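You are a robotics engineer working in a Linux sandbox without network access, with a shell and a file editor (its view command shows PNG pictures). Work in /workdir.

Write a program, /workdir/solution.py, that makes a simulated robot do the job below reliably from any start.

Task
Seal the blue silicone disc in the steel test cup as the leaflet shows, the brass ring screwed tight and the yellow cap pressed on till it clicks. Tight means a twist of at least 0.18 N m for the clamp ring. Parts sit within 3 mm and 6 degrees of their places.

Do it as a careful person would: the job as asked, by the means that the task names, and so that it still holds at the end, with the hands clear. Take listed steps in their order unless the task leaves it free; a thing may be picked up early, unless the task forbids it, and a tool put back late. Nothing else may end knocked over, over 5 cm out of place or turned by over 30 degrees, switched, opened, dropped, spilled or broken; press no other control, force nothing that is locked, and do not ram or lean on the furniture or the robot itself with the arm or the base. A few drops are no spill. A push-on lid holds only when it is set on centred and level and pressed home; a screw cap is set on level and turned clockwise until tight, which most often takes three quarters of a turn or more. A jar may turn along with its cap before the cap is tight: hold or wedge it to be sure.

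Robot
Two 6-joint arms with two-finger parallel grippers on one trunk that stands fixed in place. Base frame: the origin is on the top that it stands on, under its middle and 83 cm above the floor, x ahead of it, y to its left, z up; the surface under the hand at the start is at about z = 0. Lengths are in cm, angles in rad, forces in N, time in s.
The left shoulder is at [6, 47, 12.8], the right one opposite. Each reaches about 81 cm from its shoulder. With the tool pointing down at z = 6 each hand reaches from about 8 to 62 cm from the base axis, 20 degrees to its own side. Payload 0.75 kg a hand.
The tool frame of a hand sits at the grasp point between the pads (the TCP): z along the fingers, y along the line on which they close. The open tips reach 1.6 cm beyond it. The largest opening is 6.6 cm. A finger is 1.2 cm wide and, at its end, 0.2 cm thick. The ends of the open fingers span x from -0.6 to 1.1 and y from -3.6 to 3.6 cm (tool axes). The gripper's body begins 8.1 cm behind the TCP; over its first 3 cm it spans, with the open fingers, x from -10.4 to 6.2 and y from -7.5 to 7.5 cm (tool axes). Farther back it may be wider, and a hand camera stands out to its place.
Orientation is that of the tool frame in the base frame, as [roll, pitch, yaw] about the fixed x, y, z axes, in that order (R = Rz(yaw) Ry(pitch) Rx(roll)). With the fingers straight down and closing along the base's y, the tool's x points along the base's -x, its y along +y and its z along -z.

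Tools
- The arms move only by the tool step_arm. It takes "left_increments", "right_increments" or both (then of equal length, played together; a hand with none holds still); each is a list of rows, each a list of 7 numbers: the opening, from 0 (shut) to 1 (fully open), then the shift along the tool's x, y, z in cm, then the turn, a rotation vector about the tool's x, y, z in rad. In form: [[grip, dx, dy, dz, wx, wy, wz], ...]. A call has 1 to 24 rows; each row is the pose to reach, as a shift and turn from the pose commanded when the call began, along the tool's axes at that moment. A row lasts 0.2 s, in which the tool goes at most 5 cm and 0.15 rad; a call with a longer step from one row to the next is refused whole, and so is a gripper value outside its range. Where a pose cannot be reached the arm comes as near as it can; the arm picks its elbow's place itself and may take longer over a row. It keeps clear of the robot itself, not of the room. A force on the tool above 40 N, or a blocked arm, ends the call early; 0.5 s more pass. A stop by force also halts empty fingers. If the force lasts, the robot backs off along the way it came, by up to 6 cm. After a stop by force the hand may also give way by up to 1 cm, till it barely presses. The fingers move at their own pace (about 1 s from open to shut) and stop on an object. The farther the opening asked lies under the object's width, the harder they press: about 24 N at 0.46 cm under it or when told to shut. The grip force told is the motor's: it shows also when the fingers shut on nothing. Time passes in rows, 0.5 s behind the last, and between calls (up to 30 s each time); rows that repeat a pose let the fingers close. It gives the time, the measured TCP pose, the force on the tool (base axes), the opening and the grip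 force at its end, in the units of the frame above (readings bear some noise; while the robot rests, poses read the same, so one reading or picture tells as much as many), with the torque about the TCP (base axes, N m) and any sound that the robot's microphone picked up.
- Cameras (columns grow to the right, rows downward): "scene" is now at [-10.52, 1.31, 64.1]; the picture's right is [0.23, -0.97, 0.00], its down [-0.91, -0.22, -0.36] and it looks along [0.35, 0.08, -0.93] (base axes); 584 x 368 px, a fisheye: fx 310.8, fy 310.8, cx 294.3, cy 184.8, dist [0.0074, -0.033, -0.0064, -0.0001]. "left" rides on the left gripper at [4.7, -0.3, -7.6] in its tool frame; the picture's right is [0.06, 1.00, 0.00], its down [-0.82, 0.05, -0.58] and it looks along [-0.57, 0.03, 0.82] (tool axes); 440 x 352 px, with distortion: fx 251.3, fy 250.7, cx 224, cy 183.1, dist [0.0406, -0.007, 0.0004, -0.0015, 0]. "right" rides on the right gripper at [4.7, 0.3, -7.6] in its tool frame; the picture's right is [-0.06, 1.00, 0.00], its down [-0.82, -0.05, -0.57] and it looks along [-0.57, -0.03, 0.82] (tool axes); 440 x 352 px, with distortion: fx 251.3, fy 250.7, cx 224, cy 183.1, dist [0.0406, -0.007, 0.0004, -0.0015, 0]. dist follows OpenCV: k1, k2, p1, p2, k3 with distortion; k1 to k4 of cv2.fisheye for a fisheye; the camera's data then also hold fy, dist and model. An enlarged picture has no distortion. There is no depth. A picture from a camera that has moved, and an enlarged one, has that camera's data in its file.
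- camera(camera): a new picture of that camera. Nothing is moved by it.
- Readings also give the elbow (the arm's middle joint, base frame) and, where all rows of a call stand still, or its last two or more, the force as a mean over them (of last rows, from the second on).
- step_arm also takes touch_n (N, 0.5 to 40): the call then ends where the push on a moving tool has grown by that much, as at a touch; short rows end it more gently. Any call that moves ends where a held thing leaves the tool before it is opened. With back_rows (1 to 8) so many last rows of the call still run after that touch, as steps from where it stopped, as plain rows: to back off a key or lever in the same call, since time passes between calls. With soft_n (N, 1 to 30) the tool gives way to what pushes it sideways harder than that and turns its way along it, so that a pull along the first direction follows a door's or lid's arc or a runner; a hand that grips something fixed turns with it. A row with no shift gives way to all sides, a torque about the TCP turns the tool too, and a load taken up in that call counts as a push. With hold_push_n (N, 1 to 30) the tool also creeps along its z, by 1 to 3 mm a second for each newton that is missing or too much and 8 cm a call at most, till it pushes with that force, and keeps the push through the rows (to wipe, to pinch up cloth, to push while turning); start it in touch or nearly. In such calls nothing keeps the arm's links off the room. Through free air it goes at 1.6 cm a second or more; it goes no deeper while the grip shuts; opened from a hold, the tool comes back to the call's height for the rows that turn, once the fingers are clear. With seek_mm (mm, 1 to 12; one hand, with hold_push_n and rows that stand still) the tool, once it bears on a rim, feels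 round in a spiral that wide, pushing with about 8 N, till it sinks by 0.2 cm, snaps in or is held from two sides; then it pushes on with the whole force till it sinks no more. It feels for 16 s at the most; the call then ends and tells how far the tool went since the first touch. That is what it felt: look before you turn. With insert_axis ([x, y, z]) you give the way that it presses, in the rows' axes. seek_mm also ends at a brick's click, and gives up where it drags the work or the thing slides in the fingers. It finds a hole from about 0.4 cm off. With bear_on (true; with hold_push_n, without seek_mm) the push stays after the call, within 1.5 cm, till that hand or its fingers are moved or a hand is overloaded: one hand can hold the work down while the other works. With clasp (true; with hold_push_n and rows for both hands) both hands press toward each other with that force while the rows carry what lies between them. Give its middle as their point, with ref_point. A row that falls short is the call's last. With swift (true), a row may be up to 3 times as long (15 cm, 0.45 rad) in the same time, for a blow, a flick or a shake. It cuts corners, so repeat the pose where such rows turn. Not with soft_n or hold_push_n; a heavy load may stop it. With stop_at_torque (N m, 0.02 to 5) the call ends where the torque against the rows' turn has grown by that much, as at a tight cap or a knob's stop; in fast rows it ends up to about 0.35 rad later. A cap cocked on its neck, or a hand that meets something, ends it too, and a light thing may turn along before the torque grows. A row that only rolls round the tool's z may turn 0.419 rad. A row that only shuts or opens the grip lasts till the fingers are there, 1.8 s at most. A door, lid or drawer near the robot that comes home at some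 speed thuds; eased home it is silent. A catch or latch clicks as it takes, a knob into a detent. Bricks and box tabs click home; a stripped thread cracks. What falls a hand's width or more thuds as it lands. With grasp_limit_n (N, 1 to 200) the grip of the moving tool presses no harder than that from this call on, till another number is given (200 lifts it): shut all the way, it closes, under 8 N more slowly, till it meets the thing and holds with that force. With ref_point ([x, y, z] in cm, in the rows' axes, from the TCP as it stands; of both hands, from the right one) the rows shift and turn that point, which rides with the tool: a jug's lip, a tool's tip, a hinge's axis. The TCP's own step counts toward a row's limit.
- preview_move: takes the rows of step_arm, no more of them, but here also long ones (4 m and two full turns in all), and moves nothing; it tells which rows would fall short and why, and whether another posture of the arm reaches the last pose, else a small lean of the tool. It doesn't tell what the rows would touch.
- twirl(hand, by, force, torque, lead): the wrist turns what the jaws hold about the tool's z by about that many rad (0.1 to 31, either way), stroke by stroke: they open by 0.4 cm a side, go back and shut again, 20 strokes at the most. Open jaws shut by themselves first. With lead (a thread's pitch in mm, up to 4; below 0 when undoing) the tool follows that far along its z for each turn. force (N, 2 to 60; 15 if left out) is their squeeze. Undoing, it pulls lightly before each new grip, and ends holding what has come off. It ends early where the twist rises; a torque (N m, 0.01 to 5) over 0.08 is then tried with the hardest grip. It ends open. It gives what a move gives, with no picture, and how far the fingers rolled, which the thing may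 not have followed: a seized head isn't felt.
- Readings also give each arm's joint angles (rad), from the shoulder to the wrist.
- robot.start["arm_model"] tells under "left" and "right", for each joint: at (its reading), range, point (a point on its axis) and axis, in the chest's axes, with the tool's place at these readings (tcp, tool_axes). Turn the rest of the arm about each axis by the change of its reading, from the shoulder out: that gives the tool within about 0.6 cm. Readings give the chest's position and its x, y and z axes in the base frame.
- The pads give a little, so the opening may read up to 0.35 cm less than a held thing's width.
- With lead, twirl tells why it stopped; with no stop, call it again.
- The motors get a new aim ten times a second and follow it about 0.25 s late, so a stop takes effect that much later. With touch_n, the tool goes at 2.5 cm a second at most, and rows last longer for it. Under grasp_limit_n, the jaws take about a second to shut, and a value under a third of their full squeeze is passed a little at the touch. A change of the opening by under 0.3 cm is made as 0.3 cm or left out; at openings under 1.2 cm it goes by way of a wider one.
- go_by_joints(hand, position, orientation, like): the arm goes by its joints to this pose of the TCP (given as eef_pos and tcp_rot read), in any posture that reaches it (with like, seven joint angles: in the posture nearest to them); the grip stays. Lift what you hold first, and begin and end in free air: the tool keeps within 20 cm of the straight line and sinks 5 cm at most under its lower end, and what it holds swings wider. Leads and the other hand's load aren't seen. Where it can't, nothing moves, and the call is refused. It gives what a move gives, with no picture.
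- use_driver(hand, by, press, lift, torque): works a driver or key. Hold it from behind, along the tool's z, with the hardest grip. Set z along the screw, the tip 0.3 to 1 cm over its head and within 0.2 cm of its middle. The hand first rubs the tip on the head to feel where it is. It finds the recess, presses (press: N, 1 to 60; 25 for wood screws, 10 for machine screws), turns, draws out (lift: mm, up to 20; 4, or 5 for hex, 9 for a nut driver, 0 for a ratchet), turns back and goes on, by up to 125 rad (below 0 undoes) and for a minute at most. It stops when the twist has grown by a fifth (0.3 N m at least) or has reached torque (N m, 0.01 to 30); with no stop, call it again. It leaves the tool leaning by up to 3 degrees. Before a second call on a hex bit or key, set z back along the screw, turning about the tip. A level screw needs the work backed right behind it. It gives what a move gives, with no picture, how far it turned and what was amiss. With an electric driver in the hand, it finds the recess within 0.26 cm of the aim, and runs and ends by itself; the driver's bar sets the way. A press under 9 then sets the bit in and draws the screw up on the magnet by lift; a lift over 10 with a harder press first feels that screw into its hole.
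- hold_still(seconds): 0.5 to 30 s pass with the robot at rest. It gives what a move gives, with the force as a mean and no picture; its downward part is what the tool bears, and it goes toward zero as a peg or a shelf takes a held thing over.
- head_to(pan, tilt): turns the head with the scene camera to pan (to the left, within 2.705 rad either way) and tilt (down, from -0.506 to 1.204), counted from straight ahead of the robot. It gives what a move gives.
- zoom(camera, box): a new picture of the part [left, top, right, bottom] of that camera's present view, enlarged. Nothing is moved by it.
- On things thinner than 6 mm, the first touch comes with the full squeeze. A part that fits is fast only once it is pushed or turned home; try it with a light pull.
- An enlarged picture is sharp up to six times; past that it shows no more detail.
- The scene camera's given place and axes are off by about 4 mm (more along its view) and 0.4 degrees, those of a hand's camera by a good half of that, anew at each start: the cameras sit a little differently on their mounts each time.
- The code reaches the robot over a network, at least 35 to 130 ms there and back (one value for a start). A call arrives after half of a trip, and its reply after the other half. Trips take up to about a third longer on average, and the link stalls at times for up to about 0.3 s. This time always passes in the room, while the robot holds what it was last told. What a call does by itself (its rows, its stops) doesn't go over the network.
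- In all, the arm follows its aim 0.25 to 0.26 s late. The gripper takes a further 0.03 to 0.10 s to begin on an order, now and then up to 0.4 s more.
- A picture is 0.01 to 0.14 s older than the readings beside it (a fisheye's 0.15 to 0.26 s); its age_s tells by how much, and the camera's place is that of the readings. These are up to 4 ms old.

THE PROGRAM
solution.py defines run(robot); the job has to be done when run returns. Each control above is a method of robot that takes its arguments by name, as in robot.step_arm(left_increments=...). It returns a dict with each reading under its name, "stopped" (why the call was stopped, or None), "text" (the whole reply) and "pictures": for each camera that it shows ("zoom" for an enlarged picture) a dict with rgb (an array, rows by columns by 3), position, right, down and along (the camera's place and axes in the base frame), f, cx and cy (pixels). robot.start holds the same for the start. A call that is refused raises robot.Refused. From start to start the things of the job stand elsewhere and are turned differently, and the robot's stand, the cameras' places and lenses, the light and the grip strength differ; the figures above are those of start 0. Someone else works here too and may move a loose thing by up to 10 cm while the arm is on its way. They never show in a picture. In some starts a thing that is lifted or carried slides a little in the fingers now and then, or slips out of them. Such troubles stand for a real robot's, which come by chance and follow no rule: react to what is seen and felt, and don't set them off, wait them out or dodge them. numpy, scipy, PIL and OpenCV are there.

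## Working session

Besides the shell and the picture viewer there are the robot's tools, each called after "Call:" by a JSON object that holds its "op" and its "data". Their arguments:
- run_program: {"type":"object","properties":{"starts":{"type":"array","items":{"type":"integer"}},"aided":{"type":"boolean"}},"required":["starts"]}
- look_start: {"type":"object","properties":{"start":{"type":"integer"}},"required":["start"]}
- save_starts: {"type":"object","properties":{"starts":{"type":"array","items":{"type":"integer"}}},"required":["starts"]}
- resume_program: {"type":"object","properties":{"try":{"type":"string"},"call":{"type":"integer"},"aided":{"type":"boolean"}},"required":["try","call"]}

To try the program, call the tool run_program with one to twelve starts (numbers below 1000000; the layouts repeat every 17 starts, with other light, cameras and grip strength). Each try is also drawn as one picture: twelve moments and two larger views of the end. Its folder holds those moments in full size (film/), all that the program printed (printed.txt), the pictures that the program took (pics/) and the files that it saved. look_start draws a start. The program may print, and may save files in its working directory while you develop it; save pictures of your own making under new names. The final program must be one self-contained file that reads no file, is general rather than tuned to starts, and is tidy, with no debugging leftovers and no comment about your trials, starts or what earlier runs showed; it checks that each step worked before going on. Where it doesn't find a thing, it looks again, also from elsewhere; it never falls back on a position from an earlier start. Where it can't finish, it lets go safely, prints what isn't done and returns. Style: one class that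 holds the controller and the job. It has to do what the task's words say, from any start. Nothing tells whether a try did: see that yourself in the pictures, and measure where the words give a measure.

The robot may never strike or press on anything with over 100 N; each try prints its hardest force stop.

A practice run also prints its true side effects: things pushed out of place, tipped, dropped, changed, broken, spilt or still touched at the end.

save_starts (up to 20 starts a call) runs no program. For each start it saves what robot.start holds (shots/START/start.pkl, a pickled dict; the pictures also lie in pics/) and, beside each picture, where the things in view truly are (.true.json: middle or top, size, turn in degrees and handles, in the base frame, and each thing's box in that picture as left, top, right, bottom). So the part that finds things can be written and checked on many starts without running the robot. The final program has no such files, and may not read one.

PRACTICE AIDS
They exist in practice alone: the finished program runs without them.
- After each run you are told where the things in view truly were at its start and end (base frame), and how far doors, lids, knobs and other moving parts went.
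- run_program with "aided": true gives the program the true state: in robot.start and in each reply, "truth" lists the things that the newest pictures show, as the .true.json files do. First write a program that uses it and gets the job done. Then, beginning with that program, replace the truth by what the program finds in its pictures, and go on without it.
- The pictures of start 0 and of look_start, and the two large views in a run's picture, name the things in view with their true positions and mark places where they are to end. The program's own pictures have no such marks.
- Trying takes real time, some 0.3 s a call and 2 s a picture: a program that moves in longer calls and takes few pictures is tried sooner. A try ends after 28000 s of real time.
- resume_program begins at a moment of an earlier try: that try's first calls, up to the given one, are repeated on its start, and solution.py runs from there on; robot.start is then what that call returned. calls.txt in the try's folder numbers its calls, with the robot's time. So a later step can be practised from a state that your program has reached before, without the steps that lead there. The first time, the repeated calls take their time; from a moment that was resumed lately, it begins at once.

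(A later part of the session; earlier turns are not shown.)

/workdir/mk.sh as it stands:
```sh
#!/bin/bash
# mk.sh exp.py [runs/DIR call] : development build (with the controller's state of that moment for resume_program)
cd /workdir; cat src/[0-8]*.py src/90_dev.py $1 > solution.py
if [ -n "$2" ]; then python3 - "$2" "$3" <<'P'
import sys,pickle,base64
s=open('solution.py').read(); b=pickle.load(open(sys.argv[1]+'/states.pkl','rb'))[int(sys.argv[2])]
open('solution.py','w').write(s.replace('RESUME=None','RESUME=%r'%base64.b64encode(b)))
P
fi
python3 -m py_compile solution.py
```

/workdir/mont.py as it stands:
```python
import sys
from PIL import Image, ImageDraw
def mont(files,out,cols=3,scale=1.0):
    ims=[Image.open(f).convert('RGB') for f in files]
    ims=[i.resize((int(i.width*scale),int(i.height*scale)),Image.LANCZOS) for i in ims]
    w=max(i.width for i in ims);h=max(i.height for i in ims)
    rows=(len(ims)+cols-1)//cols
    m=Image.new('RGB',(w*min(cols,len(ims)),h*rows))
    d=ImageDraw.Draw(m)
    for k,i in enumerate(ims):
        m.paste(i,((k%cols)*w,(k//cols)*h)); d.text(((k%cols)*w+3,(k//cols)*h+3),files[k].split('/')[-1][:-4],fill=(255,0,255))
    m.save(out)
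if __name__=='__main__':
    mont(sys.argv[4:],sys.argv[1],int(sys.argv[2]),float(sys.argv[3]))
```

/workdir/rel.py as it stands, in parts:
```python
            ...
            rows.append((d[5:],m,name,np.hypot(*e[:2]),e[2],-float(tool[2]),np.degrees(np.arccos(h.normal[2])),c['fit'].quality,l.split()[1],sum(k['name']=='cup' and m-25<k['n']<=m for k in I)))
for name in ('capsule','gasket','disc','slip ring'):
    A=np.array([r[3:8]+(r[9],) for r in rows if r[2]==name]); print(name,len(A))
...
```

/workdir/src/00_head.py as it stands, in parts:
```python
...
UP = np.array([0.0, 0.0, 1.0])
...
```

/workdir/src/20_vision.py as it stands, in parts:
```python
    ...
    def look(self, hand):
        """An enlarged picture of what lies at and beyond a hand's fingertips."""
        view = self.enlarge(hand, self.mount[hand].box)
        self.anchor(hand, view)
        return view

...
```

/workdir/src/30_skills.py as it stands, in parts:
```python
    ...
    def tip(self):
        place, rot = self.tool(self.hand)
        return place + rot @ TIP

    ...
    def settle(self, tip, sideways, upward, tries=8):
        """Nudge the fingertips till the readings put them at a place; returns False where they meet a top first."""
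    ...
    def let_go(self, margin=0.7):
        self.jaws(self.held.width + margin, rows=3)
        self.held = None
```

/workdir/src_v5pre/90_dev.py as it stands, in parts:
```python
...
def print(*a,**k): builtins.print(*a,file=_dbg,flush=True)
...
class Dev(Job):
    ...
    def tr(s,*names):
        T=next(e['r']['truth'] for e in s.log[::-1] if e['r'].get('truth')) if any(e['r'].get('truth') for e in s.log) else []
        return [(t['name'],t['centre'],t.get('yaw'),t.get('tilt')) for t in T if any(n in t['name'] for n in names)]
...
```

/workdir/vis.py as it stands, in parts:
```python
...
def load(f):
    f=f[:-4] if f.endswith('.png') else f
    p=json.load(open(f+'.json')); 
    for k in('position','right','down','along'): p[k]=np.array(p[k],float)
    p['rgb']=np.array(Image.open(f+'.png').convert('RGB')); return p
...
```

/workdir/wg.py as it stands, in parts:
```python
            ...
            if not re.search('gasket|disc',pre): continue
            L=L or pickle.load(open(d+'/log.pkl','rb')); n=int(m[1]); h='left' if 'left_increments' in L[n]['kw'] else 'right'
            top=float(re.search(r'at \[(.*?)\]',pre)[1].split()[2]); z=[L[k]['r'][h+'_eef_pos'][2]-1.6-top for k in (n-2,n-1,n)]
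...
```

Call:
{"op": "run_program", "data": {"starts": [85,86,87,88,89,90,91,92,93,94,95,96], "aided": true}}

```text
start 85: the program ran to its end; ended at 437 s after 262 calls; force stops 0; side effects: none; picture: runs/059_start85/film.png
truly, at the start (base frame, cm): test cup middle [2.5, -23.5, 2.2], turned -140.0 degrees; desiccant capsule middle [29.5, 14.4, 1.8], turned -78.0 degrees; flat gasket middle [22.2, 12.9, 1.7], turned -78.0 degrees; silicone disc middle [23.8, 5.1, 1.7], turned -78.0 degrees; flat gasket middle [31.1, 6.6, 1.7], turned -78.0 degrees; slip ring middle [21.6, -14.4, 2.0], turned -89.0 degrees; clamp ring middle [38.6, -27.2, 1.2], turned -127.0 degrees; dust cap middle [11.1, 6.5, 0.6], turned -108.0 degrees; sealed pad case middle [32.2, -42.5, 1.6], turned -86.0 degrees; rubber strip middle [35.0, 60.0, 1.9], turned 180.0 degrees; sealed button tin middle [23.5, -42.5, 1.7], turned -97.0 degrees; parts board middle [27.0, -42.5, 0.4], turned -90.0 degrees; wiring chart middle [65.0, 42.7, 17.6], turned 180.0 degrees; parts board middle [35.0, 60.5, 0.8], turned 180.0 degrees; strip fixture middle [54.0, 58.8, 3.7], turned 180.0 degrees; table sign middle [54.0, 28.0, 5.5], turned -174.0 degrees
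truly, at the end (base frame, cm): test cup middle [17.6, -5.0, 2.2], turned -140.0 degrees; flat gasket middle [17.6, -4.9, 4.1], turned -84.0 degrees; silicone disc middle [17.6, -5.1, 4.0], turned 73.0 degrees; flat gasket middle [30.7, -14.0, 0.9], turned -54.0 degrees; slip ring middle [21.6, -14.4, 2.0], turned -89.0 degrees; clamp ring middle [38.6, -27.2, 1.2], turned -127.0 degrees; dust cap middle [11.1, 6.5, 0.6], turned -108.0 degrees; sealed button tin middle [23.5, -42.5, 1.7], turned -97.0 degrees; parts board middle [27.0, -42.5, 0.4], turned -90.0 degrees; sealed pad case middle [32.2, -42.5, 1.6], turned -86.0 degrees; parts board middle [24.6, -18.3, 0.9], turned -89.0 degrees; parts board middle [25.9, 9.6, 0.9], turned -78.0 degrees; rubber strip middle [35.0, 60.0, 1.9], turned 180.0 degrees; parts board middle [35.0, 60.5, 0.8], turned 180.0 degrees; table sign middle [54.0, 28.0, 5.5], turned -174.0 degrees
truly, parts that move: sixth island drawer slides from 0 (shut) to 360 (open) mm: 0 at the start, 0 to 0 on the way, 0 at the end

start 86: the program ran to its end; ended at 1383 s after 1017 calls; force stops 0; side effects: none; picture: runs/059_start86/film.png
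truly, at the start (base frame, cm): test cup middle [22.9, -5.2, 2.2], turned -177.0 degrees; desiccant capsule middle [30.1, 24.3, 1.8], turned -97.0 degrees; flat gasket middle [22.6, 25.2, 1.7], turned -97.0 degrees; silicone disc middle [21.6, 17.3, 1.7], turned -97.0 degrees; flat gasket middle [29.1, 16.4, 1.7], turned -97.0 degrees; slip ring middle [21.5, -15.6, 2.0], turned -97.0 degrees; clamp ring middle [27.8, -20.3, 2.0], turned -98.0 degrees; dust cap middle [14.8, -29.0, 1.0], turned -149.0 degrees; parts board middle [25.1, 20.9, 0.9], turned -97.0 degrees; parts board middle [24.0, -19.9, 0.9], turned -97.0 degrees; table sign middle [54.0, 28.0, 5.5], turned -174.0 degrees; leaflet middle [67.3, -6.1, 13.3], turned -102.0 degrees; sealed button tin middle [23.5, -42.5, 1.7], turned -97.0 degrees; sealed pad case middle [32.2, -42.5, 1.6], turned -86.0 degrees; parts board middle [27.0, -42.5, 0.4], turned -90.0 degrees; wiring chart middle [65.0, 42.8, 17.6], turned -180.0 degrees
truly, at the end (base frame, cm): test cup middle [23.0, -4.9, 2.2], turned 149.0 degrees; desiccant capsule middle [23.0, -4.8, 2.0], turned -134.0 degrees; silicone disc middle [23.0, -4.8, 3.6], turned -96.0 degrees; flat gasket middle [23.0, -4.8, 3.4], turned -138.0 degrees; clamp ring middle [23.0, -4.9, 4.6], turned -140.0 degrees; dust cap middle [7.7, -31.2, 0.6], turned -124.0 degrees; parts board middle [25.0, 21.0, 0.9], turned -97.0 degrees; sealed pad case middle [32.2, -42.5, 1.6], turned -86.0 degrees; sealed button tin middle [23.5, -42.5, 1.7], turned -97.0 degrees; parts board middle [27.0, -42.5, 0.4], turned -90.0 degrees; rubber strip middle [35.0, 60.0, 1.9], turned -180.0 degrees; parts board middle [35.0, 60.5, 0.8], turned -180.0 degrees; parts board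 middle [24.0, -19.9, 0.9], turned -97.0 degrees; table sign middle [54.0, 28.0, 5.5], turned -174.0 degrees
truly, parts that move: sixth island drawer slides from 0 (shut) to 360 (open) mm: 0 at the start, 0 to 0 on the way, 0 at the end; seventh island drawer slides from 0 (shut) to 360 (open) mm: 0 at the start, 0 to 0 on the way, 0 at the end

start 87: the program ran to its end; ended at 582 s after 358 calls; force stops 0; side effects: none; picture: runs/059_start87/film.png
truly, at the start (base frame, cm): test cup middle [22.3, -0.8, 2.2], turned -104.0 degrees; desiccant capsule middle [31.2, 24.9, 1.8], turned -103.0 degrees; flat gasket middle [23.9, 26.6, 1.7], turned -103.0 degrees; silicone disc middle [22.1, 18.8, 1.7], turned -103.0 degrees; flat gasket middle [29.4, 17.1, 1.7], turned -103.0 degrees; slip ring middle [20.5, -16.6, 2.0], turned -98.0 degrees; clamp ring middle [27.7, -30.7, 1.8], turned 91.0 degrees; dust cap middle [8.0, -9.7, 0.6], turned -115.0 degrees; parts board middle [25.9, 22.0, 0.9], turned -103.0 degrees; parts board middle [22.9, -21.0, 0.9], turned -98.0 degrees; table sign middle [54.0, 28.0, 5.5], turned -174.0 degrees; sealed pad case middle [32.2, -42.5, 1.6], turned -86.0 degrees; parts board middle [27.0, -42.5, 0.4], turned -90.0 degrees; sealed button tin middle [23.5, -42.5, 1.7], turned -97.0 degrees; leaflet middle [76.5, -7.6, 13.3], turned -92.0 degrees; wiring chart middle [65.0, 42.7, 17.6], turned 180.0 degrees
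truly, at the end (base frame, cm): test cup middle [21.4, -0.6, 2.2], turned 84.0 degrees; desiccant capsule middle [21.5, -0.6, 2.0], turned 85.0 degrees; flat gasket middle [21.3, -0.6, 3.8], turned 83.0 degrees; flat gasket middle [21.3, -0.6, 3.4], turned 84.0 degrees; clamp ring middle [21.4, -0.6, 4.6], turned 8.0 degrees; dust cap middle [21.4, -0.6, 5.6], turned -114.0 degrees; sealed button tin middle [23.5, -42.5, 1.7], turned -97.0 degrees; parts board middle [27.0, -42.5, 0.4], turned -90.0 degrees; sealed pad case middle [32.2, -42.5, 1.6], turned -86.0 degrees; parts board middle [25.9, 22.0, 0.9], turned -103.0 degrees; parts board middle [22.9, -21.0, 0.9], turned -98.0 degrees; rubber strip middle [35.0, 60.0, 1.9], turned 180.0 degrees; parts board middle [35.0, 60.5, 0.8], turned 180.0 degrees; table sign middle [54.0, 28.0, 5.5], turned -174.0 degrees
truly, parts that move: sixth island drawer slides from 0 (shut) to 360 (open) mm: 0 at the start, 0 to 0 on the way, 0 at the end

start 88: the program ran to its end; ended at 620 s after 413 calls; force stops 0; side effects: none; picture: runs/059_start88/film.png
truly, at the start (base frame, cm): test cup middle [11.7, 12.3, 2.2], turned -98.0 degrees; desiccant capsule middle [30.0, 17.7, 1.8], turned -88.0 degrees; flat gasket middle [22.5, 17.5, 1.7], turned -88.0 degrees; silicone disc middle [22.7, 9.5, 1.7], turned -88.0 degrees; flat gasket middle [30.2, 9.7, 1.7], turned -88.0 degrees; slip ring middle [18.0, -15.9, 2.0], turned -100.0 degrees; clamp ring middle [29.6, -29.9, 1.6], turned 29.0 degrees; dust cap middle [10.3, 2.2, 0.6], turned -56.0 degrees; parts board middle [25.6, 13.6, 0.9], turned -88.0 degrees; parts board middle [20.2, -20.4, 0.9], turned -100.0 degrees; table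 sign middle [54.0, 28.0, 5.5], turned -174.0 degrees
truly, at the end (base frame, cm): test cup middle [19.0, -3.0, 2.2], turned -109.0 degrees; desiccant capsule middle [18.9, -3.1, 2.0], turned -100.0 degrees; flat gasket middle [18.9, -3.0, 3.4], turned -101.0 degrees; clamp ring middle [19.0, -3.0, 4.6], turned 8.0 degrees; dust cap middle [19.0, -3.0, 5.6], turned -26.0 degrees; sealed button tin middle [23.5, -42.5, 1.7], turned -97.0 degrees; parts board middle [27.0, -42.5, 0.4], turned -90.0 degrees; sealed pad case middle [32.2, -42.5, 1.6], turned -86.0 degrees; parts board middle [20.2, -20.4, 0.9], turned -100.0 degrees; parts board middle [25.6, 13.6, 0.9], turned -88.0 degrees; rubber strip middle [35.0, 60.0, 1.9], turned 180.0 degrees; parts board middle [35.0, 60.5, 0.8], turned 180.0 degrees; table sign middle [54.0, 28.0, 5.5], turned -174.0 degrees
truly, parts that move: sixth island drawer slides from 0 (shut) to 360 (open) mm: 0 at the start, 0 to 0 on the way, 0 at the end

start 89: the program ran to its end; ended at 528 s after 359 calls; force stops 0; side effects: none; picture: runs/059_start89/film.png
truly, at the start (base frame, cm): test cup middle [24.9, 4.6, 2.2], turned -5.0 degrees; desiccant capsule middle [28.3, 28.8, 1.8], turned -68.0 degrees; flat gasket middle [21.4, 26.1, 1.7], turned -68.0 degrees; silicone disc middle [24.3, 18.6, 1.7], turned -68.0 degrees; flat gasket middle [31.3, 21.4, 1.7], turned -68.0 degrees; slip ring middle [14.8, -14.3, 2.0], turned -99.0 degrees; clamp ring middle [39.9, -28.8, 1.2], turned 58.0 degrees; dust cap middle [15.0, 2.3, 0.6], turned 91.0 degrees; parts board middle [25.6, 23.5, 0.9], turned -68.0 degrees; parts board middle [17.2, -18.7, 0.9], turned -99.0 degrees; table sign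 middle [54.0, 28.0, 5.5], turned -174.0 degrees; leaflet middle [67.1, -8.5, 13.3], turned -104.0 degrees; sealed pad case middle [32.2, -42.5, 1.6], turned -86.0 degrees; sealed button tin middle [23.5, -42.5, 1.7], turned -97.0 degrees; parts board middle [27.0, -42.5, 0.4], turned -90.0 degrees
truly, at the end (base frame, cm): test cup middle [23.9, 5.4, 2.2], turned -163.0 degrees; desiccant capsule middle [24.1, 5.4, 2.0], turned 134.0 degrees; silicone disc middle [23.9, 5.4, 3.6], turned 134.0 degrees; flat gasket middle [24.0, 5.4, 3.4], turned 135.0 degrees; clamp ring middle [23.9, 5.4, 4.6], turned -122.0 degrees; dust cap middle [23.9, 5.4, 5.6], turned 92.0 degrees; sealed button tin middle [23.5, -42.5, 1.7], turned -97.0 degrees; parts board middle [27.0, -42.5, 0.4], turned -90.0 degrees; sealed pad case middle [32.2, -42.5, 1.6], turned -86.0 degrees; parts board middle [25.6, 23.5, 0.9], turned -68.0 degrees; parts board middle [17.2, -18.7, 0.9], turned -99.0 degrees; rubber strip middle [35.0, 60.0, 1.9], turned 180.0 degrees; parts board middle [35.0, 60.5, 0.8], turned 180.0 degrees; table sign middle [54.0, 28.0, 5.5], turned -174.0 degrees
truly, parts that move: sixth island drawer slides from 0 (shut) to 360 (open) mm: 0 at the start, 0 to 0 on the way, 0 at the end

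start 90: the program ran to its end; ended at 551 s after 362 calls; force stops 0; side effects: none; picture: runs/059_start90/film.png
truly, at the start (base frame, cm): test cup middle [17.4, 2.8, 2.2], turned -23.0 degrees; desiccant capsule middle [28.4, 25.8, 1.8], turned -78.0 degrees; flat gasket middle [21.1, 24.3, 1.7], turned -78.0 degrees; silicone disc middle [22.8, 16.4, 1.7], turned -78.0 degrees; flat gasket middle [30.1, 18.0, 1.7], turned -78.0 degrees; slip ring middle [22.8, -13.9, 2.0], turned -123.0 degrees; clamp ring middle [29.5, -29.3, 1.6], turned 22.0 degrees; dust cap middle [13.7, -24.9, 1.1], turned 28.0 degrees; parts board middle [24.9, 21.0, 0.9], turned -78.0 degrees; table sign middle [54.0, 28.0, 5.5], turned -174.0 degrees; parts board middle [23.1, -18.9, 0.9], turned -123.0 degrees; wiring chart middle [65.0, 42.7, 17.6], turned 180.0 degrees; sealed pad case middle [32.2, -42.5, 1.6], turned -86.0 degrees; sealed button tin middle [23.5, -42.5, 1.7], turned -97.0 degrees; parts board middle [27.0, -42.5, 0.4], turned -90.0 degrees; rubber strip middle [35.0, 60.0, 1.9], turned 180.0 degrees
truly, at the end (base frame, cm): test cup middle [16.9, 3.1, 2.2], turned 149.0 degrees; flat gasket middle [16.8, 3.1, 3.4], turned 90.0 degrees; clamp ring middle [16.9, 3.1, 4.6], turned -160.0 degrees; dust cap middle [16.9, 3.1, 5.6], turned -30.0 degrees; sealed button tin middle [23.5, -42.5, 1.7], turned -97.0 degrees; parts board middle [27.0, -42.5, 0.4], turned -90.0 degrees; sealed pad case middle [32.2, -42.5, 1.6], turned -86.0 degrees; parts board middle [24.9, 21.0, 0.9], turned -78.0 degrees; parts board middle [23.1, -18.9, 0.9], turned -123.0 degrees; rubber strip middle [35.0, 60.0, 1.9], turned 180.0 degrees; parts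 board middle [35.0, 60.5, 0.8], turned 180.0 degrees; table sign middle [54.0, 28.0, 5.5], turned -174.0 degrees

start 91: the program ran to its end; ended at 560 s after 382 calls; force stops 0; side effects: none; picture: runs/059_start91/film.png
truly, at the start (base frame, cm): test cup middle [21.6, -0.3, 2.2], turned 150.0 degrees; desiccant capsule middle [30.0, 21.3, 1.8], turned -77.0 degrees; flat gasket middle [22.7, 19.6, 1.7], turned -77.0 degrees; silicone disc middle [24.5, 11.9, 1.7], turned -77.0 degrees; flat gasket middle [31.8, 13.6, 1.7], turned -77.0 degrees; slip ring middle [16.7, -14.3, 2.0], turned -90.0 degrees; clamp ring middle [33.3, -25.2, 1.2], turned -86.0 degrees; dust cap middle [13.5, -26.2, 1.4], turned -4.0 degrees; parts board middle [26.5, 16.4, 0.9], turned -77.0 degrees; table sign middle [54.0, 28.0, 5.5], turned -174.0 degrees; parts board middle [19.7, -18.3, 0.9], turned -90.0 degrees; wiring chart middle [65.0, 42.7, 17.6], turned 180.0 degrees; sealed pad case middle [32.2, -42.5, 1.6], turned -86.0 degrees; parts board middle [27.0, -42.5, 0.4], turned -90.0 degrees; sealed button tin middle [23.5, -42.5, 1.7], turned -97.0 degrees; leaflet middle [73.7, -2.9, 13.3], turned -97.0 degrees
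truly, at the end (base frame, cm): test cup middle [21.5, -0.9, 2.2], turned 129.0 degrees; desiccant capsule middle [21.5, -1.0, 2.0], turned -94.0 degrees; flat gasket middle [21.5, -0.9, 3.8], turned -87.0 degrees; clamp ring middle [21.5, -0.9, 4.6], turned -113.0 degrees; dust cap middle [21.5, -0.9, 5.6], turned -4.0 degrees; sealed button tin middle [23.5, -42.5, 1.7], turned -97.0 degrees; parts board middle [27.0, -42.5, 0.4], turned -90.0 degrees; sealed pad case middle [32.2, -42.5, 1.6], turned -86.0 degrees; parts board middle [19.7, -18.3, 0.9], turned -90.0 degrees; parts board middle [26.5, 16.4, 0.9], turned -77.0 degrees; rubber strip middle [35.0, 60.0, 1.9], turned 180.0 degrees; parts board middle [35.0, 60.5, 0.8], turned 180.0 degrees; table sign middle [54.0, 28.0, 5.5], turned -174.0 degrees

start 92: the program ran to its end; ended at 704 s after 489 calls; force stops 0; side effects: none; picture: runs/059_start92/film.png
truly, at the start (base frame, cm): test cup middle [24.4, -5.4, 2.2], turned -154.0 degrees; desiccant capsule middle [30.5, 18.8, 1.8], turned -114.0 degrees; flat gasket middle [23.6, 22.0, 1.7], turned -114.0 degrees; silicone disc middle [20.3, 14.7, 1.7], turned -114.0 degrees; flat gasket middle [27.1, 11.6, 1.7], turned -114.0 degrees; slip ring middle [19.8, -17.6, 2.0], turned -90.0 degrees; clamp ring middle [36.7, -20.9, 1.2], turned -99.0 degrees; dust cap middle [11.3, -30.6, 0.6], turned -172.0 degrees; parts board middle [22.8, -21.6, 0.9], turned -90.0 degrees; parts board middle [24.7, 17.1, 0.9], turned -114.0 degrees; sealed pad case middle [32.2, -42.5, 1.6], turned -86.0 degrees; leaflet middle [65.0, -11.3, 13.3], turned -106.0 degrees; parts board middle [27.0, -42.5, 0.4], turned -90.0 degrees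; sealed button tin middle [23.5, -42.5, 1.7], turned -97.0 degrees; table sign middle [54.0, 28.0, 5.5], turned -174.0 degrees
truly, at the end (base frame, cm): test cup middle [24.1, -5.5, 2.2], turned 169.0 degrees; desiccant capsule middle [24.0, -5.5, 2.0], turned -145.0 degrees; flat gasket middle [24.1, -5.5, 3.4], turned -150.0 degrees; clamp ring middle [24.1, -5.5, 4.6], turned 163.0 degrees; dust cap middle [24.1, -5.5, 5.6], turned -173.0 degrees; sealed button tin middle [23.5, -42.5, 1.7], turned -97.0 degrees; parts board middle [27.0, -42.5, 0.4], turned -90.0 degrees; sealed pad case middle [32.2, -42.5, 1.6], turned -86.0 degrees; parts board middle [22.7, -21.6, 0.9], turned -90.0 degrees; parts board middle [24.7, 17.1, 0.9], turned -115.0 degrees; rubber strip middle [35.0, 60.0, 1.9], turned 180.0 degrees; parts board middle [35.0, 60.5, 0.8], turned 180.0 degrees; table sign middle [54.0, 28.0, 5.5], turned -174.0 degrees
truly, parts that move: sixth island drawer slides from 0 (shut) to 360 (open) mm: 0 at the start, 0 to 0 on the way, 0 at the end; seventh island drawer slides from 0 (shut) to 360 (open) mm: 0 at the start, 0 to 0 on the way, 0 at the end

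start 93: the program ran to its end; ended at 697 s after 533 calls; force stops 0; side effects: none; picture: runs/059_start93/film.png
truly, at the start (base frame, cm): test cup middle [21.3, 4.2, 2.2], turned -59.0 degrees; desiccant capsule middle [28.5, 26.5, 1.8], turned -82.0 degrees; flat gasket middle [21.1, 25.4, 1.7], turned -82.0 degrees; silicone disc middle [22.2, 17.5, 1.7], turned -82.0 degrees; flat gasket middle [29.7, 18.6, 1.7], turned -82.0 degrees; slip ring middle [18.6, -16.2, 2.0], turned -113.0 degrees; clamp ring middle [40.5, -21.3, 1.2], turned 25.0 degrees; dust cap middle [25.9, -7.1, 0.6], turned 59.0 degrees; parts board middle [24.6, 21.9, 0.9], turned -82.0 degrees; parts board middle [19.9, -21.1, 0.9], turned -113.0 degrees; table sign middle [54.0, 28.0, 5.5], turned -174.0 degrees; leaflet middle [72.1, -3.0, 13.3], turned -97.0 degrees; sealed pad case middle [32.2, -42.5, 1.6], turned -86.0 degrees; parts board middle [27.0, -42.5, 0.4], turned -90.0 degrees; sealed button tin middle [23.5, -42.5, 1.7], turned -97.0 degrees
truly, at the end (base frame, cm): test cup middle [21.5, 4.1, 2.2], turned -78.0 degrees; desiccant capsule middle [21.5, 4.0, 2.0], turned -98.0 degrees; flat gasket middle [21.5, 4.1, 3.8], turned -106.0 degrees; silicone disc middle [21.6, 4.1, 3.6], turned -103.0 degrees; flat gasket middle [21.5, 4.1, 3.4], turned -110.0 degrees; clamp ring middle [21.5, 4.1, 4.6], turned -1.0 degrees; dust cap middle [21.5, 4.1, 5.6], turned 58.0 degrees; sealed button tin middle [23.5, -42.5, 1.7], turned -97.0 degrees; parts board middle [27.0, -42.5, 0.4], turned -90.0 degrees; sealed pad case middle [32.2, -42.5, 1.6], turned -86.0 degrees; parts board middle [24.7, 21.9, 0.9], turned -82.0 degrees; parts board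 middle [19.9, -21.1, 0.9], turned -113.0 degrees; rubber strip middle [35.0, 60.0, 1.9], turned 180.0 degrees; parts board middle [35.0, 60.5, 0.8], turned 180.0 degrees; table sign middle [54.0, 28.0, 5.5], turned -174.0 degrees
truly, parts that move: sixth island drawer slides from 0 (shut) to 360 (open) mm: 0 at the start, 0 to 0 on the way, 0 at the end

start 94: the program ran to its end; ended at 575 s after 384 calls; force stops 0; side effects: none; picture: runs/059_start94/film.png
truly, at the start (base frame, cm): test cup middle [17.8, 4.2, 2.2], turned -4.0 degrees; desiccant capsule middle [28.6, 27.6, 1.8], turned -74.0 degrees; flat gasket middle [21.4, 25.5, 1.7], turned -74.0 degrees; silicone disc middle [23.6, 17.8, 1.7], turned -74.0 degrees; flat gasket middle [30.8, 19.9, 1.7], turned -74.0 degrees; slip ring middle [22.6, -14.4, 2.0], turned -90.0 degrees; clamp ring middle [31.3, -31.3, 1.2], turned 92.0 degrees; dust cap middle [16.4, -26.5, 1.1], turned 0.0 degrees; parts board middle [25.6, -18.4, 0.9], turned -90.0 degrees; parts board middle [25.4, 22.5, 0.9], turned -74.0 degrees; table sign middle [54.0, 28.0, 5.5], turned -174.0 degrees; sealed pad case middle [32.2, -42.5, 1.6], turned -86.0 degrees; wiring chart middle [65.0, 42.7, 17.6], turned 180.0 degrees; parts board middle [27.0, -42.5, 0.4], turned -90.0 degrees; sealed button tin middle [23.5, -42.5, 1.7], turned -97.0 degrees; leaflet middle [71.9, -6.6, 13.3], turned -80.0 degrees
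truly, at the end (base frame, cm): test cup middle [17.5, 3.7, 2.2], turned -42.0 degrees; desiccant capsule middle [17.5, 3.6, 2.0], turned -108.0 degrees; flat gasket middle [17.5, 3.6, 3.4], turned -108.0 degrees; clamp ring middle [17.5, 3.7, 4.6], turned 46.0 degrees; dust cap middle [17.5, 3.7, 5.6], turned -21.0 degrees; sealed button tin middle [23.5, -42.5, 1.7], turned -97.0 degrees; parts board middle [27.0, -42.5, 0.4], turned -90.0 degrees; sealed pad case middle [32.2, -42.5, 1.6], turned -86.0 degrees; parts board middle [25.3, 22.5, 0.9], turned -74.0 degrees; parts board middle [25.6, -18.4, 0.9], turned -90.0 degrees; rubber strip middle [35.0, 60.0, 1.9], turned 180.0 degrees; parts board middle [35.0, 60.5, 0.8], turned 180.0 degrees; table sign middle [54.0, 28.0, 5.5], turned -174.0 degrees

start 95: the program ran to its end; ended at 665 s after 436 calls; force stops 0; side effects: none; picture: runs/059_start95/film.png
truly, at the start (base frame, cm): test cup middle [19.1, -6.9, 2.2], turned 177.0 degrees; desiccant capsule middle [30.9, 22.3, 1.8], turned -103.0 degrees; flat gasket middle [23.6, 24.0, 1.7], turned -103.0 degrees; silicone disc middle [21.8, 16.2, 1.7], turned -103.0 degrees; flat gasket middle [29.1, 14.5, 1.7], turned -103.0 degrees; slip ring middle [22.0, -16.6, 2.0], turned -100.0 degrees; clamp ring middle [34.5, -23.4, 1.6], turned 24.0 degrees; dust cap middle [17.6, 3.1, 0.6], turned -174.0 degrees; parts board middle [24.3, -21.1, 0.9], turned -100.0 degrees; parts board middle [25.6, 19.4, 0.9], turned -103.0 degrees; sealed pad case middle [32.2, -42.5, 1.6], turned -86.0 degrees; sealed button tin middle [23.5, -42.5, 1.7], turned -97.0 degrees; parts board middle [27.0, -42.5, 0.4], turned -90.0 degrees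; table sign middle [54.0, 28.0, 5.5], turned -174.0 degrees
truly, at the end (base frame, cm): test cup middle [18.3, -6.8, 2.2], turned -13.0 degrees; desiccant capsule middle [18.5, -6.9, 2.0], turned 70.0 degrees; flat gasket middle [18.3, -6.8, 3.4], turned 70.0 degrees; clamp ring middle [18.3, -6.8, 4.6], turned -171.0 degrees; dust cap middle [18.3, -6.8, 5.6], turned -153.0 degrees; sealed button tin middle [23.5, -42.5, 1.7], turned -97.0 degrees; parts board middle [27.0, -42.5, 0.4], turned -90.0 degrees; sealed pad case middle [32.2, -42.5, 1.6], turned -86.0 degrees; parts board middle [24.2, -21.1, 0.9], turned -100.0 degrees; parts board middle [25.6, 19.4, 0.9], turned -103.0 degrees; rubber strip middle [35.0, 60.0, 1.9], turned 180.0 degrees; parts board middle [35.0, 60.5, 0.8], turned 180.0 degrees; table sign middle [54.0, 28.0, 5.5], turned -174.0 degrees
truly, parts that move: sixth island drawer slides from 0 (shut) to 360 (open) mm: 0 at the start, 0 to 0 on the way, 0 at the end

start 96: the program ran to its end; ended at 546 s after 378 calls; force stops 0; side effects: none; picture: runs/059_start96/film.png
truly, at the start (base frame, cm): test cup middle [9.7, 1.7, 2.2], turned 92.0 degrees; desiccant capsule middle [30.8, 11.6, 1.8], turned -109.0 degrees; flat gasket middle [23.7, 14.0, 1.7], turned -109.0 degrees; silicone disc middle [21.1, 6.5, 1.7], turned -109.0 degrees; flat gasket middle [28.2, 4.0, 1.7], turned -109.0 degrees; slip ring middle [21.9, -15.9, 2.0], turned -81.0 degrees; clamp ring middle [36.4, -24.4, 1.6], turned -46.0 degrees; dust cap middle [24.8, -27.2, 1.4], turned -176.0 degrees; parts board middle [25.4, -19.4, 0.9], turned -81.0 degrees; parts board middle [25.2, 9.3, 0.9], turned -109.0 degrees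; sealed pad case middle [32.2, -42.5, 1.6], turned -86.0 degrees; parts board middle [27.0, -42.5, 0.4], turned -90.0 degrees; sealed button tin middle [23.5, -42.5, 1.7], turned -97.0 degrees; leaflet middle [69.3, -10.8, 13.3], turned -107.0 degrees; table sign middle [54.0, 28.0, 5.5], turned -174.0 degrees
truly, at the end (base frame, cm): test cup middle [18.3, -4.4, 2.2], turned 24.0 degrees; desiccant capsule middle [18.4, -4.4, 2.0], turned 153.0 degrees; flat gasket middle [18.3, -4.4, 3.8], turned 168.0 degrees; silicone disc middle [18.3, -4.4, 3.6], turned 166.0 degrees; flat gasket middle [18.3, -4.4, 3.4], turned 159.0 degrees; clamp ring middle [18.3, -4.4, 4.6], turned -148.0 degrees; dust cap middle [18.3, -4.4, 5.6], turned -177.0 degrees; sealed button tin middle [23.5, -42.5, 1.7], turned -97.0 degrees; parts board middle [27.0, -42.5, 0.4], turned -90.0 degrees; sealed pad case middle [32.2, -42.5, 1.6], turned -86.0 degrees; parts board middle [25.4, -19.4, 0.9], turned -81.0 degrees; parts board middle [25.2, 9.3, 0.9], turned -109.0 degrees; rubber strip middle [35.0, 60.0, 1.9], turned 180.0 degrees; parts board middle [35.0, 60.5, 0.8], turned 180.0 degrees; table sign middle [54.0, 28.0, 5.5], turned -174.0 degrees
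```

```bash
cd /workdir; python3 res.py 059 | cut -c1-150 | awk '{k=$0; sub(/@[0-9]+/,"",k); if(k!=p) print; p=k}' | head -90; python3 rel.py 059
```

```text
059_start85 caps:2.0 gask:3.4 disc: tw [] n 263
      159 gasket : INSPECT False gasket True [ 0.07  0.05 -0.11]
      159 gasket : INSPECT False gasket True [-0.04  0.19 -0.01]
      159 gasket : SETBACK the gasket doesn't lie in its place @215
      159 gasket : INSPECT False gasket True [ 0.13  0.14 -0.36]
      159 gasket : INSPECT False gasket True [-0.04  0.22  0.19]
      159 gasket : INSPECT False gasket True [-0.63 -0.01  0.66]
      159 gasket : SETBACK the gasket doesn't lie in its place @231
      159 gasket : INSPECT False gasket True [-0.04  0.19 -0.01]
      159 gasket : INSPECT False gasket True [-0.04  0.19 -0.02]
      159 gasket : INSPECT False gasket True [-0.05  0.19  0.01]
      159 gasket : SETBACK the gasket doesn't lie in its place @244
      159 gasket : INSPECT False gasket True [-0.06  0.21  0.23]
      159 gasket : INSPECT False gasket True [-0.06  0.22  0.24]
      159 gasket : INSPECT False gasket True [-0.15  0.22  0.34]
      159 gasket : SETBACK the gasket doesn't lie in its place @261
      159 gasket : Not fitted: gasket, slip ring, clamp ring, cap (the gasket doesn't lie in its place).
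059_start86 caps:2.0 gask:3.4/3.8 disc:3.6 slip:4.2/4.3 clam:4.6/4.7 tw [0.32 0.36] n 1018
      41 gasket : SETBACK the gasket is not in the fingers @103
      109 disc : SETBACK stopped in row 6 (left hand): the held thing left the tool; the comman @132
      109 disc : SETBACK the disc is not in the fingers @136
      109 disc : INSPECT False disc False [-0.46 -0.    1.31]
      173 gasket : SETBACK the gasket is not in the fingers @254
      418 cap : SETBACK the cap is not where it was seen @421
      418 cap : SETBACK the cap is not between the fingers @818
      418 cap : SETBACK the cap is not where it was seen @867
      418 cap : Not fitted: cap (the cap is not where it was seen).
059_start87 caps:2.0 gask:3.4/3.8 disc:3.6 slip:4.2/4.3 clam:4.6/4.7 cap:5.6/5.7 tw [0.28 0.34] n 359
      150 slip ring : SETBACK stopped in row 5 (right hand): the held thing left the tool; the comma @165
      150 slip ring : SETBACK the slip ring is not in the fingers @169
059_start88 caps:2.0 gask:3.4/3.8 disc:3.6 slip:4.2/4.3 clam:4.6/4.7 cap:5.6/5.7 tw [0.22 0.32] n 414
      181 gasket : SETBACK the gasket is not in the fingers @222
059_start89 caps:2.0 gask:3.4/3.8 disc:3.6 slip:4.2/4.3 clam:4.6/4.7 cap:5.6/5.7 tw [0.32 0.35] n 360
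059_start90 caps:2.0 gask:3.4/3.8 disc:3.6 slip:4.2/4.3 clam:4.6/4.7 cap:5.6/5.7 tw [0.27 0.32] n 363
059_start91 caps:2.0 gask:3.4/3.8 disc:3.6 slip:4.2/4.3 clam:4.6/4.7 cap:5.6/5.7 tw [0.3  0.41] n 383
059_start92 caps:2.0 gask:3.4/3.8 disc:3.6 slip:4.2/4.3 clam:4.6/4.7 cap:5.6/5.7 tw [0.4  0.37] n 490
      165 gasket : SETBACK the gasket is not in the fingers @214
      165 gasket : INSPECT False gasket False [-0.64 -0.02  0.69]
      322 clamp ring : SETBACK stopped in row 9 (right hand): the held thing left the tool; the comma @340
      322 clamp ring : SETBACK the clamp ring is not in the fingers @341
      322 clamp ring : INSPECT False clamp ring False [-1.13  0.04  1.74]
059_start93 caps:2.0 gask:3.4/3.8 disc:3.6 slip:4.2/4.3 clam:4.6/4.7 cap:5.6/5.7 tw [0.33 0.34] n 534
059_start94 caps:2.0 gask:3.4/3.8 disc:3.6 slip:4.2/4.3 clam:4.6/4.7 cap:5.6/5.7 tw [0.28 0.37] n 385
059_start95 caps:2.0 gask:3.4/3.8 disc:3.6 slip:4.2/4.3 clam:4.6/4.7 cap:5.6/5.7 tw [0.23 0.31] n 437
      42 gasket : SETBACK the gasket is not in the fingers @142
059_start96 caps:2.0 gask:3.4/3.8 disc:3.6 slip:4.2/4.3 clam:4.6/4.7 cap:5.6/5.7 tw [0.39 0.38] n 379
      81 gasket : SETBACK the gasket is not in the fingers @118
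capsule 0Traceback (most recent call last):
  File "/workdir/rel.py", line 21, in <module>
    for k,w in enumerate(('miss','top above rim','depth','tilt','cup q','looks')): print('    ',w,np.percentile(A[:,k],[0,10,50,90,100]).round(2))
                                                                                                                ~^^^^^
IndexError: too many indices for array: array is 1-dimensional, but 2 were indexed
```

```bash
cd /workdir && cat > tr.py <<'E'
"""tr.py RUNDIR a b names: truth changes"""
import pickle,sys
L=pickle.load(open('runs/'+sys.argv[1]+'/log.pkl','rb')); last=None
for e in L[int(sys.argv[2]):int(sys.argv[3])]:
    T=e['r'].get('truth')
    if T:
        s=[(t['name'][-6:],t['centre'],t.get('tilt')) for t in T if any(k in t['name'] for k in sys.argv[4:])]
        if s!=last: print(e['n'],str(s).replace("'",'')); last=s
E
python3 tr.py 059_start85 150 262 cup gask disc; awk '$1>=190 && $1<=216' runs/059_start85/dbg.txt | cut -c1-150; python3 mont.py /tmp/m.png 4 0.8 $(ls runs/059_start85/v{19[89],20?,21[0-6],22?,23?}_cup.jpg 2>/dev/null| head -8)
```

```text
150 [(st cup, [17.6, -4.8, 2.2], 0), (gasket, [22.2, 12.9, 1.7], 0), (e disc, [17.6, -4.9, 4.9], 0), (gasket, [17.6, -4.8, 3.4], 0)]
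151 [(st cup, [17.6, -4.8, 2.2], 0), (gasket, [22.2, 12.9, 1.7], 0), (e disc, [17.6, -4.8, 5.0], 1), (gasket, [17.6, -4.8, 3.4], 0)]
152 [(st cup, [17.6, -4.8, 2.2], 0), (gasket, [22.2, 12.9, 1.7], 0), (e disc, [17.6, -4.9, 5.0], 0), (gasket, [17.6, -4.8, 3.4], 0)]
153 [(st cup, [17.6, -4.8, 2.2], 0), (gasket, [22.2, 12.9, 1.7], 0), (e disc, [17.6, -4.7, 4.9], 1), (gasket, [17.6, -4.8, 3.4], 0)]
154 [(st cup, [17.6, -4.8, 2.2], 0), (gasket, [22.2, 12.9, 1.7], 0), (e disc, [17.6, -4.8, 4.9], 1), (gasket, [17.6, -4.8, 3.4], 0)]
156 [(st cup, [17.6, -4.8, 2.2], 0), (gasket, [22.2, 12.9, 1.7], 0), (e disc, [17.6, -5.7, 4.5], 140), (gasket, [30.6, -14.0, 1.4], 13)]
157 [(st cup, [17.6, -4.8, 2.2], 0), (gasket, [22.2, 12.9, 1.7], 0), (e disc, [17.6, -5.6, 4.4], 140), (gasket, [30.7, -14.0, 0.9], 0)]
169 [(st cup, [17.6, -4.8, 2.2], 0), (gasket, [22.2, 13.0, 1.7], 0), (e disc, [17.6, -5.6, 4.4], 140), (gasket, [30.7, -14.0, 0.9], 0)]
173 [(st cup, [17.6, -4.8, 2.2], 0), (gasket, [22.2, 12.9, 2.2], 0), (e disc, [17.6, -5.6, 4.4], 140), (gasket, [30.7, -14.0, 0.9], 0)]
178 [(st cup, [17.6, -4.8, 2.2], 0), (gasket, [22.2, 12.9, 3.7], 0), (e disc, [17.6, -5.6, 4.4], 140), (gasket, [30.7, -14.0, 0.9], 0)]
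179 [(st cup, [17.6, -4.8, 2.2], 0), (gasket, [19.5, 2.5, 3.5], 1), (e disc, [17.6, -5.6, 4.4], 140), (gasket, [30.7, -14.0, 0.9], 0)]
180 [(st cup, [17.6, -4.8, 2.2], 0), (gasket, [19.5, 2.4, 5.9], 1), (e disc, [17.6, -5.6, 4.4], 140), (gasket, [30.7, -14.0, 0.9], 0)]
181 [(st cup, [17.6, -4.8, 2.2], 0), (gasket, [17.4, -4.6, 6.2], 1), (e disc, [17.6, -5.5, 4.4], 143), (gasket, [30.7, -14.0, 0.9], 0)]
183 [(st cup, [17.6, -4.8, 2.2], 0), (gasket, [17.6, -4.9, 4.8], 1), (e disc, [17.6, -5.3, 4.5], 180), (gasket, [30.7, -14.0, 0.9], 0)]
184 [(st cup, [17.6, -4.8, 2.2], 0), (gasket, [17.6, -4.9, 4.8], 1), (e disc, [17.6, -5.3, 4.5], 179), (gasket, [30.7, -14.0, 0.9], 0)]
185 [(st cup, [17.6, -4.8, 2.2], 0), (gasket, [17.5, -4.8, 4.8], 1), (e disc, [17.6, -5.3, 4.5], 179), (gasket, [30.7, -14.0, 0.9], 0)]
186 [(st cup, [17.6, -4.8, 2.2], 0), (gasket, [17.6, -5.0, 4.8], 1), (e disc, [17.6, -5.3, 4.5], 177), (gasket, [30.7, -14.0, 0.9], 0)]
187 [(st cup, [17.6, -4.8, 2.2], 0), (gasket, [17.6, -4.9, 4.8], 1), (e disc, [17.6, -5.3, 4.5], 177), (gasket, [30.7, -14.0, 0.9], 0)]
189 [(st cup, [17.6, -4.8, 2.2], 0), (gasket, [17.6, -4.8, 4.8], 1), (e disc, [17.6, -5.3, 4.5], 177), (gasket, [30.7, -14.0, 0.9], 0)]
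190 [(st cup, [17.6, -4.8, 2.2], 0), (gasket, [17.6, -5.0, 4.7], 0), (e disc, [17.6, -5.3, 4.5], 180), (gasket, [30.7, -14.0, 0.9], 0)]
191 [(st cup, [17.6, -4.8, 2.2], 0), (gasket, [17.5, -4.7, 4.7], 0), (e disc, [17.6, -5.3, 4.5], 180), (gasket, [30.7, -14.0, 0.9], 0)]
193 [(st cup, [17.6, -4.8, 2.2], 0), (gasket, [17.6, -5.0, 4.7], 0), (e disc, [17.6, -5.3, 4.5], 179), (gasket, [30.7, -14.0, 0.9], 0)]
194 [(st cup, [17.6, -4.8, 2.2], 0), (gasket, [17.6, -4.8, 4.7], 0), (e disc, [17.6, -5.3, 4.5], 180), (gasket, [30.7, -14.0, 0.9], 0)]
196 [(st cup, [17.6, -5.0, 2.2], 0), (gasket, [17.8, -5.1, 4.7], 0), (e disc, [17.7, -5.6, 4.5], 180), (gasket, [30.7, -14.0, 0.9], 0)]
197 [(st cup, [17.6, -5.0, 2.2], 0), (gasket, [17.7, -5.0, 4.3], 26), (e disc, [17.7, -5.4, 4.1], 149), (gasket, [30.7, -14.0, 0.9], 0)]
210 [(st cup, [17.6, -5.0, 2.2], 0), (gasket, [17.6, -4.9, 4.2], 16), (e disc, [17.6, -5.2, 4.1], 164), (gasket, [30.7, -14.0, 0.9], 0)]
211 [(st cup, [17.6, -5.0, 2.2], 0), (gasket, [17.6, -4.9, 4.1], 18), (e disc, [17.6, -5.2, 4.0], 162), (gasket, [30.7, -14.0, 0.9], 0)]
227 [(st cup, [17.6, -5.0, 2.2], 0), (gasket, [17.6, -4.9, 4.1], 17), (e disc, [17.6, -5.1, 4.0], 163), (gasket, [30.7, -14.0, 0.9], 0)]
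228 [(st cup, [17.6, -5.0, 2.2], 0), (gasket, [17.6, -4.9, 4.1], 17), (e disc, [17.6, -5.2, 4.0], 163), (gasket, [30.7, -14.0, 0.9], 0)]
257 [(st cup, [17.6, -5.0, 2.2], 0), (gasket, [17.6, -4.9, 4.1], 16), (e disc, [17.6, -5.2, 3.9], 164), (gasket, [30.7, -14.0, 0.9], 0)]
258 [(st cup, [17.6, -5.0, 2.2], 0), (gasket, [17.6, -4.9, 4.1], 16), (e disc, [17.6, -5.1, 3.9], 164), (gasket, [30.7, -14.0, 0.9], 0)]
259 [(st cup, [17.6, -5.0, 2.2], 0), (gasket, [17.6, -4.9, 4.1], 16), (e disc, [17.6, -5.1, 4.0], 164), (gasket, [30.7, -14.0, 0.9], 0)]
192 271s gasket OK q0.65 s0.84 tool [ 0.08  0.01 -0.17] tilt [ 1.4 -0.4] at [16.84 -5.35  4.53] d [-0.05  0.   -0.25]
192 271s cup OK q0.69 s0.54 tool [-0.01 -0.1   0.25] tilt [ 0.  -0.1] at [16.93 -5.44  4.11] d [-0.    0.01 -0.02]
195 274s gasket OK q0.77 s0.84 tool [ 0.05  0.01 -0.1 ] tilt [ 0.2 -0.5] at [16.96 -5.43  4.44] d [ 0.03  0.   -0.07]
195 274s cup OK q0.77 s0.57 tool [ 0.07 -0.03  0.24] tilt [ 0.  -0.1] at [16.93 -5.46  4.1 ] d [ 0.   -0.02 -0.01]
199 279s cup OK q0.85 s1.00 tool [-0.09 -0.14  2.19] tilt [ 0.1 -0.1] at [16.95 -5.59  4.12] d [ 0.02 -0.13  0.02]
199 279s gasket NO q0.39 s1.00 tool [-0.22  0.03  2.53] tilt [-6.5 -0.3] at [17.09 -5.42  3.78] d [0.14 0.18 0.16]
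199 279s gasket OK q0.70 s1.00 tool [-0.16 -0.09  2.31] tilt [-4.4 25.1] at [17.02 -5.55  4.  ] d [ 0.07  0.05 -0.31]
215 308s cup OK q0.88 s1.00 tool [-0.03 -0.24  1.74] tilt [ 0.2 -0.1] at [16.96 -5.59  4.13] d [0.01 0.01 0.01]
215 308s gasket OK q0.72 s1.00 tool [-0.08 -0.11  2.06] tilt [-0.2 14.9] at [17.01 -5.44  3.81] d [0.05 0.14 0.18]
215 308s gasket OK q0.66 s1.00 tool [ 0.01 -0.05  1.75] tilt [ 1.2 10.8] at [16.92 -5.39  4.12] d [-0.04  0.19 -0.21]
```

View /tmp/m.png

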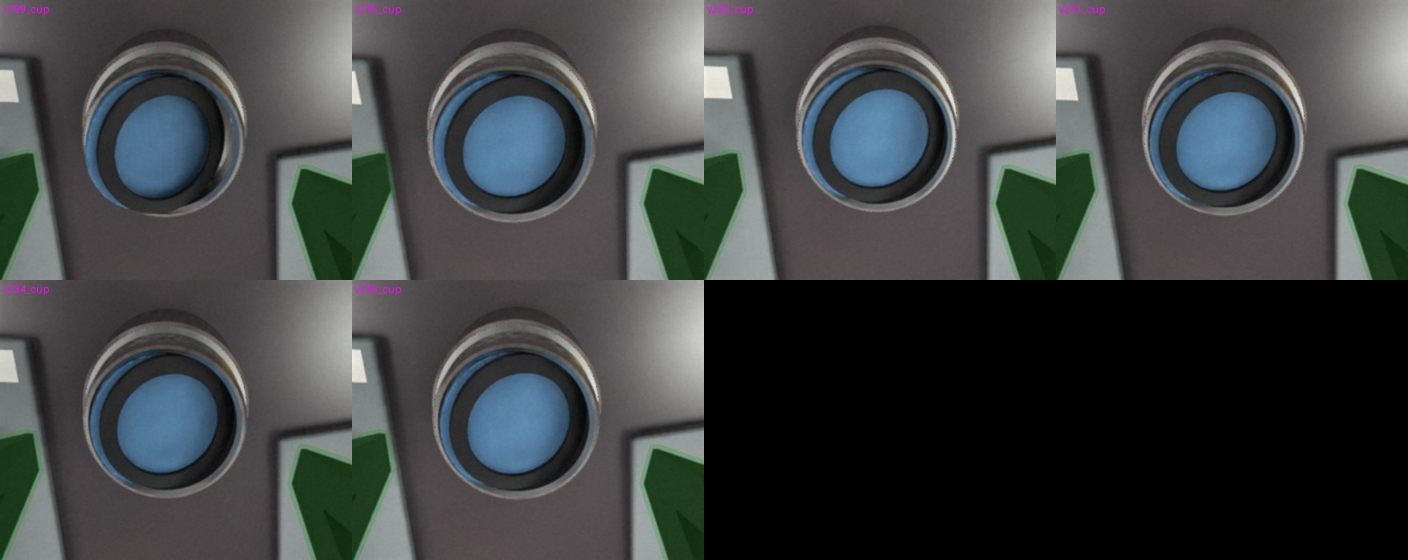

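```bash
cd /workdir && sed -i "s/for name in ('capsule','gasket','disc','slip ring'):/for name in ('gasket','disc','slip ring'):/" rel.py && python3 rel.py 059 | head -21; awk '$1>=140 && $1<=159' runs/059_start85/dbg.txt | cut -c1-150; python3 mont.py /tmp/m.png 3 1 $(ls runs/059_start85/v15[5-9]_*.jpg | tail -3)
```

```text
gasket 30
     miss [0.01 0.02 0.04 0.15 0.15]
     top above rim [-0.89 -0.5   0.43  0.63  0.67]
     depth [-3.07 -2.9   0.24  0.41  0.49]
     tilt [ 0.2   0.39  1.24 14.3  15.09]
     cup q [0.77 0.88 0.93 0.95 0.96]
     looks [2.  2.  3.  4.1 5. ]
disc 12
     miss [0.01 0.01 0.03 0.04 0.04]
     top above rim [0.28 0.44 0.49 0.54 0.57]
     depth [0.11 0.26 0.32 0.35 0.36]
     tilt [1.04 1.17 1.48 1.75 1.87]
     cup q [0.81 0.83 0.89 0.95 0.95]
     looks [2. 2. 2. 3. 4.]
slip ring 11
     miss [0.01 0.01 0.03 0.05 0.06]
     top above rim [0.68 0.7  0.79 0.86 0.89]
     depth [0.52 0.59 0.61 0.64 0.64]
     tilt [0.3  0.3  0.69 1.15 1.77]
     cup q [0.84 0.89 0.96 0.97 0.98]
     looks [2. 2. 3. 4. 4.]
141  feel 3.37
146 211s disc OK q0.82 s0.77 tool [ 0.01  0.01 -0.32] tilt [-1.5 -0.6] at [16.79 -5.32  5.76] d [-0.02 -0.01  0.01]
146 211s cup OK q0.89 s0.53 tool [-0.14 -0.14  1.33] tilt [0.1 0. ] at [16.94 -5.46  4.12] d [ 0.01 -0.01  0.  ]
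155 223s disc OK q0.91 s0.77 tool [ 0.01  0.01 -0.32] tilt [-1.4 -0.2] at [16.92 -5.45  4.62] d [-0.  0.  0.]
155 223s cup OK q0.85 s0.54 tool [-0.   0.   0.2] tilt [ 0.1 -0. ] at [16.94 -5.46  4.1 ] d [-0.01  0.   -0.02]
159 228s cup OK q0.75 s1.00 tool [-0.    0.07  2.11] tilt [0.1 0. ] at [16.95 -5.44  4.12] d [0.01 0.02 0.02]
159 228s disc OK q0.52 s0.58 tool [0.06 0.06 2.88] tilt [3.1 2.1] at [16.88 -5.45  3.35] d [-0.06 -0.01 -0.07]
159 ===== gasket
159 FIND gasket [23.01 13.3   0.8 ]
```

View /tmp/m.png

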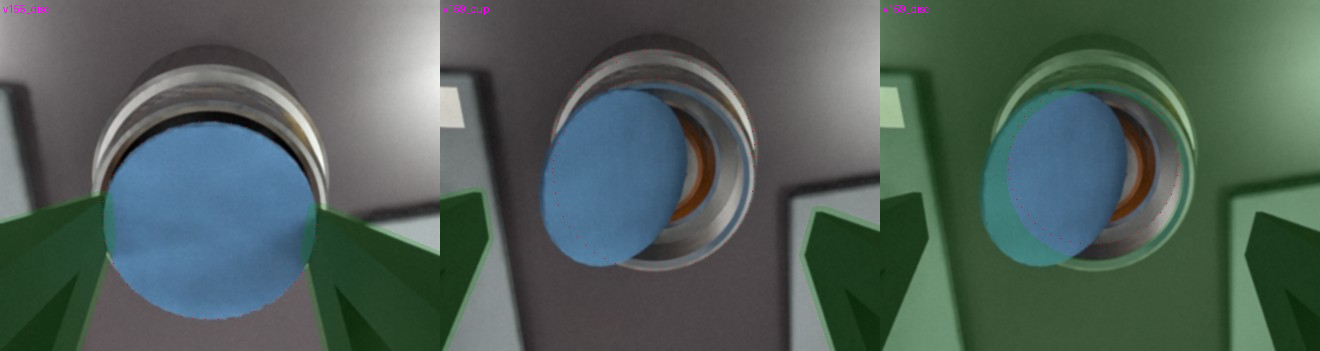

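```bash
cd /workdir && cat > x1.py <<'E'
DZ=0.0
def main(j):
    if DZ: j.settle(j.tip()+DZ*UP,0.03,0.06)
    j.let_go(); j.look(j.hand); builtins.print(j.tr('gask','disc'))
E
./mk.sh x1.py runs/059_start85 155
```

```text
(no output)
```

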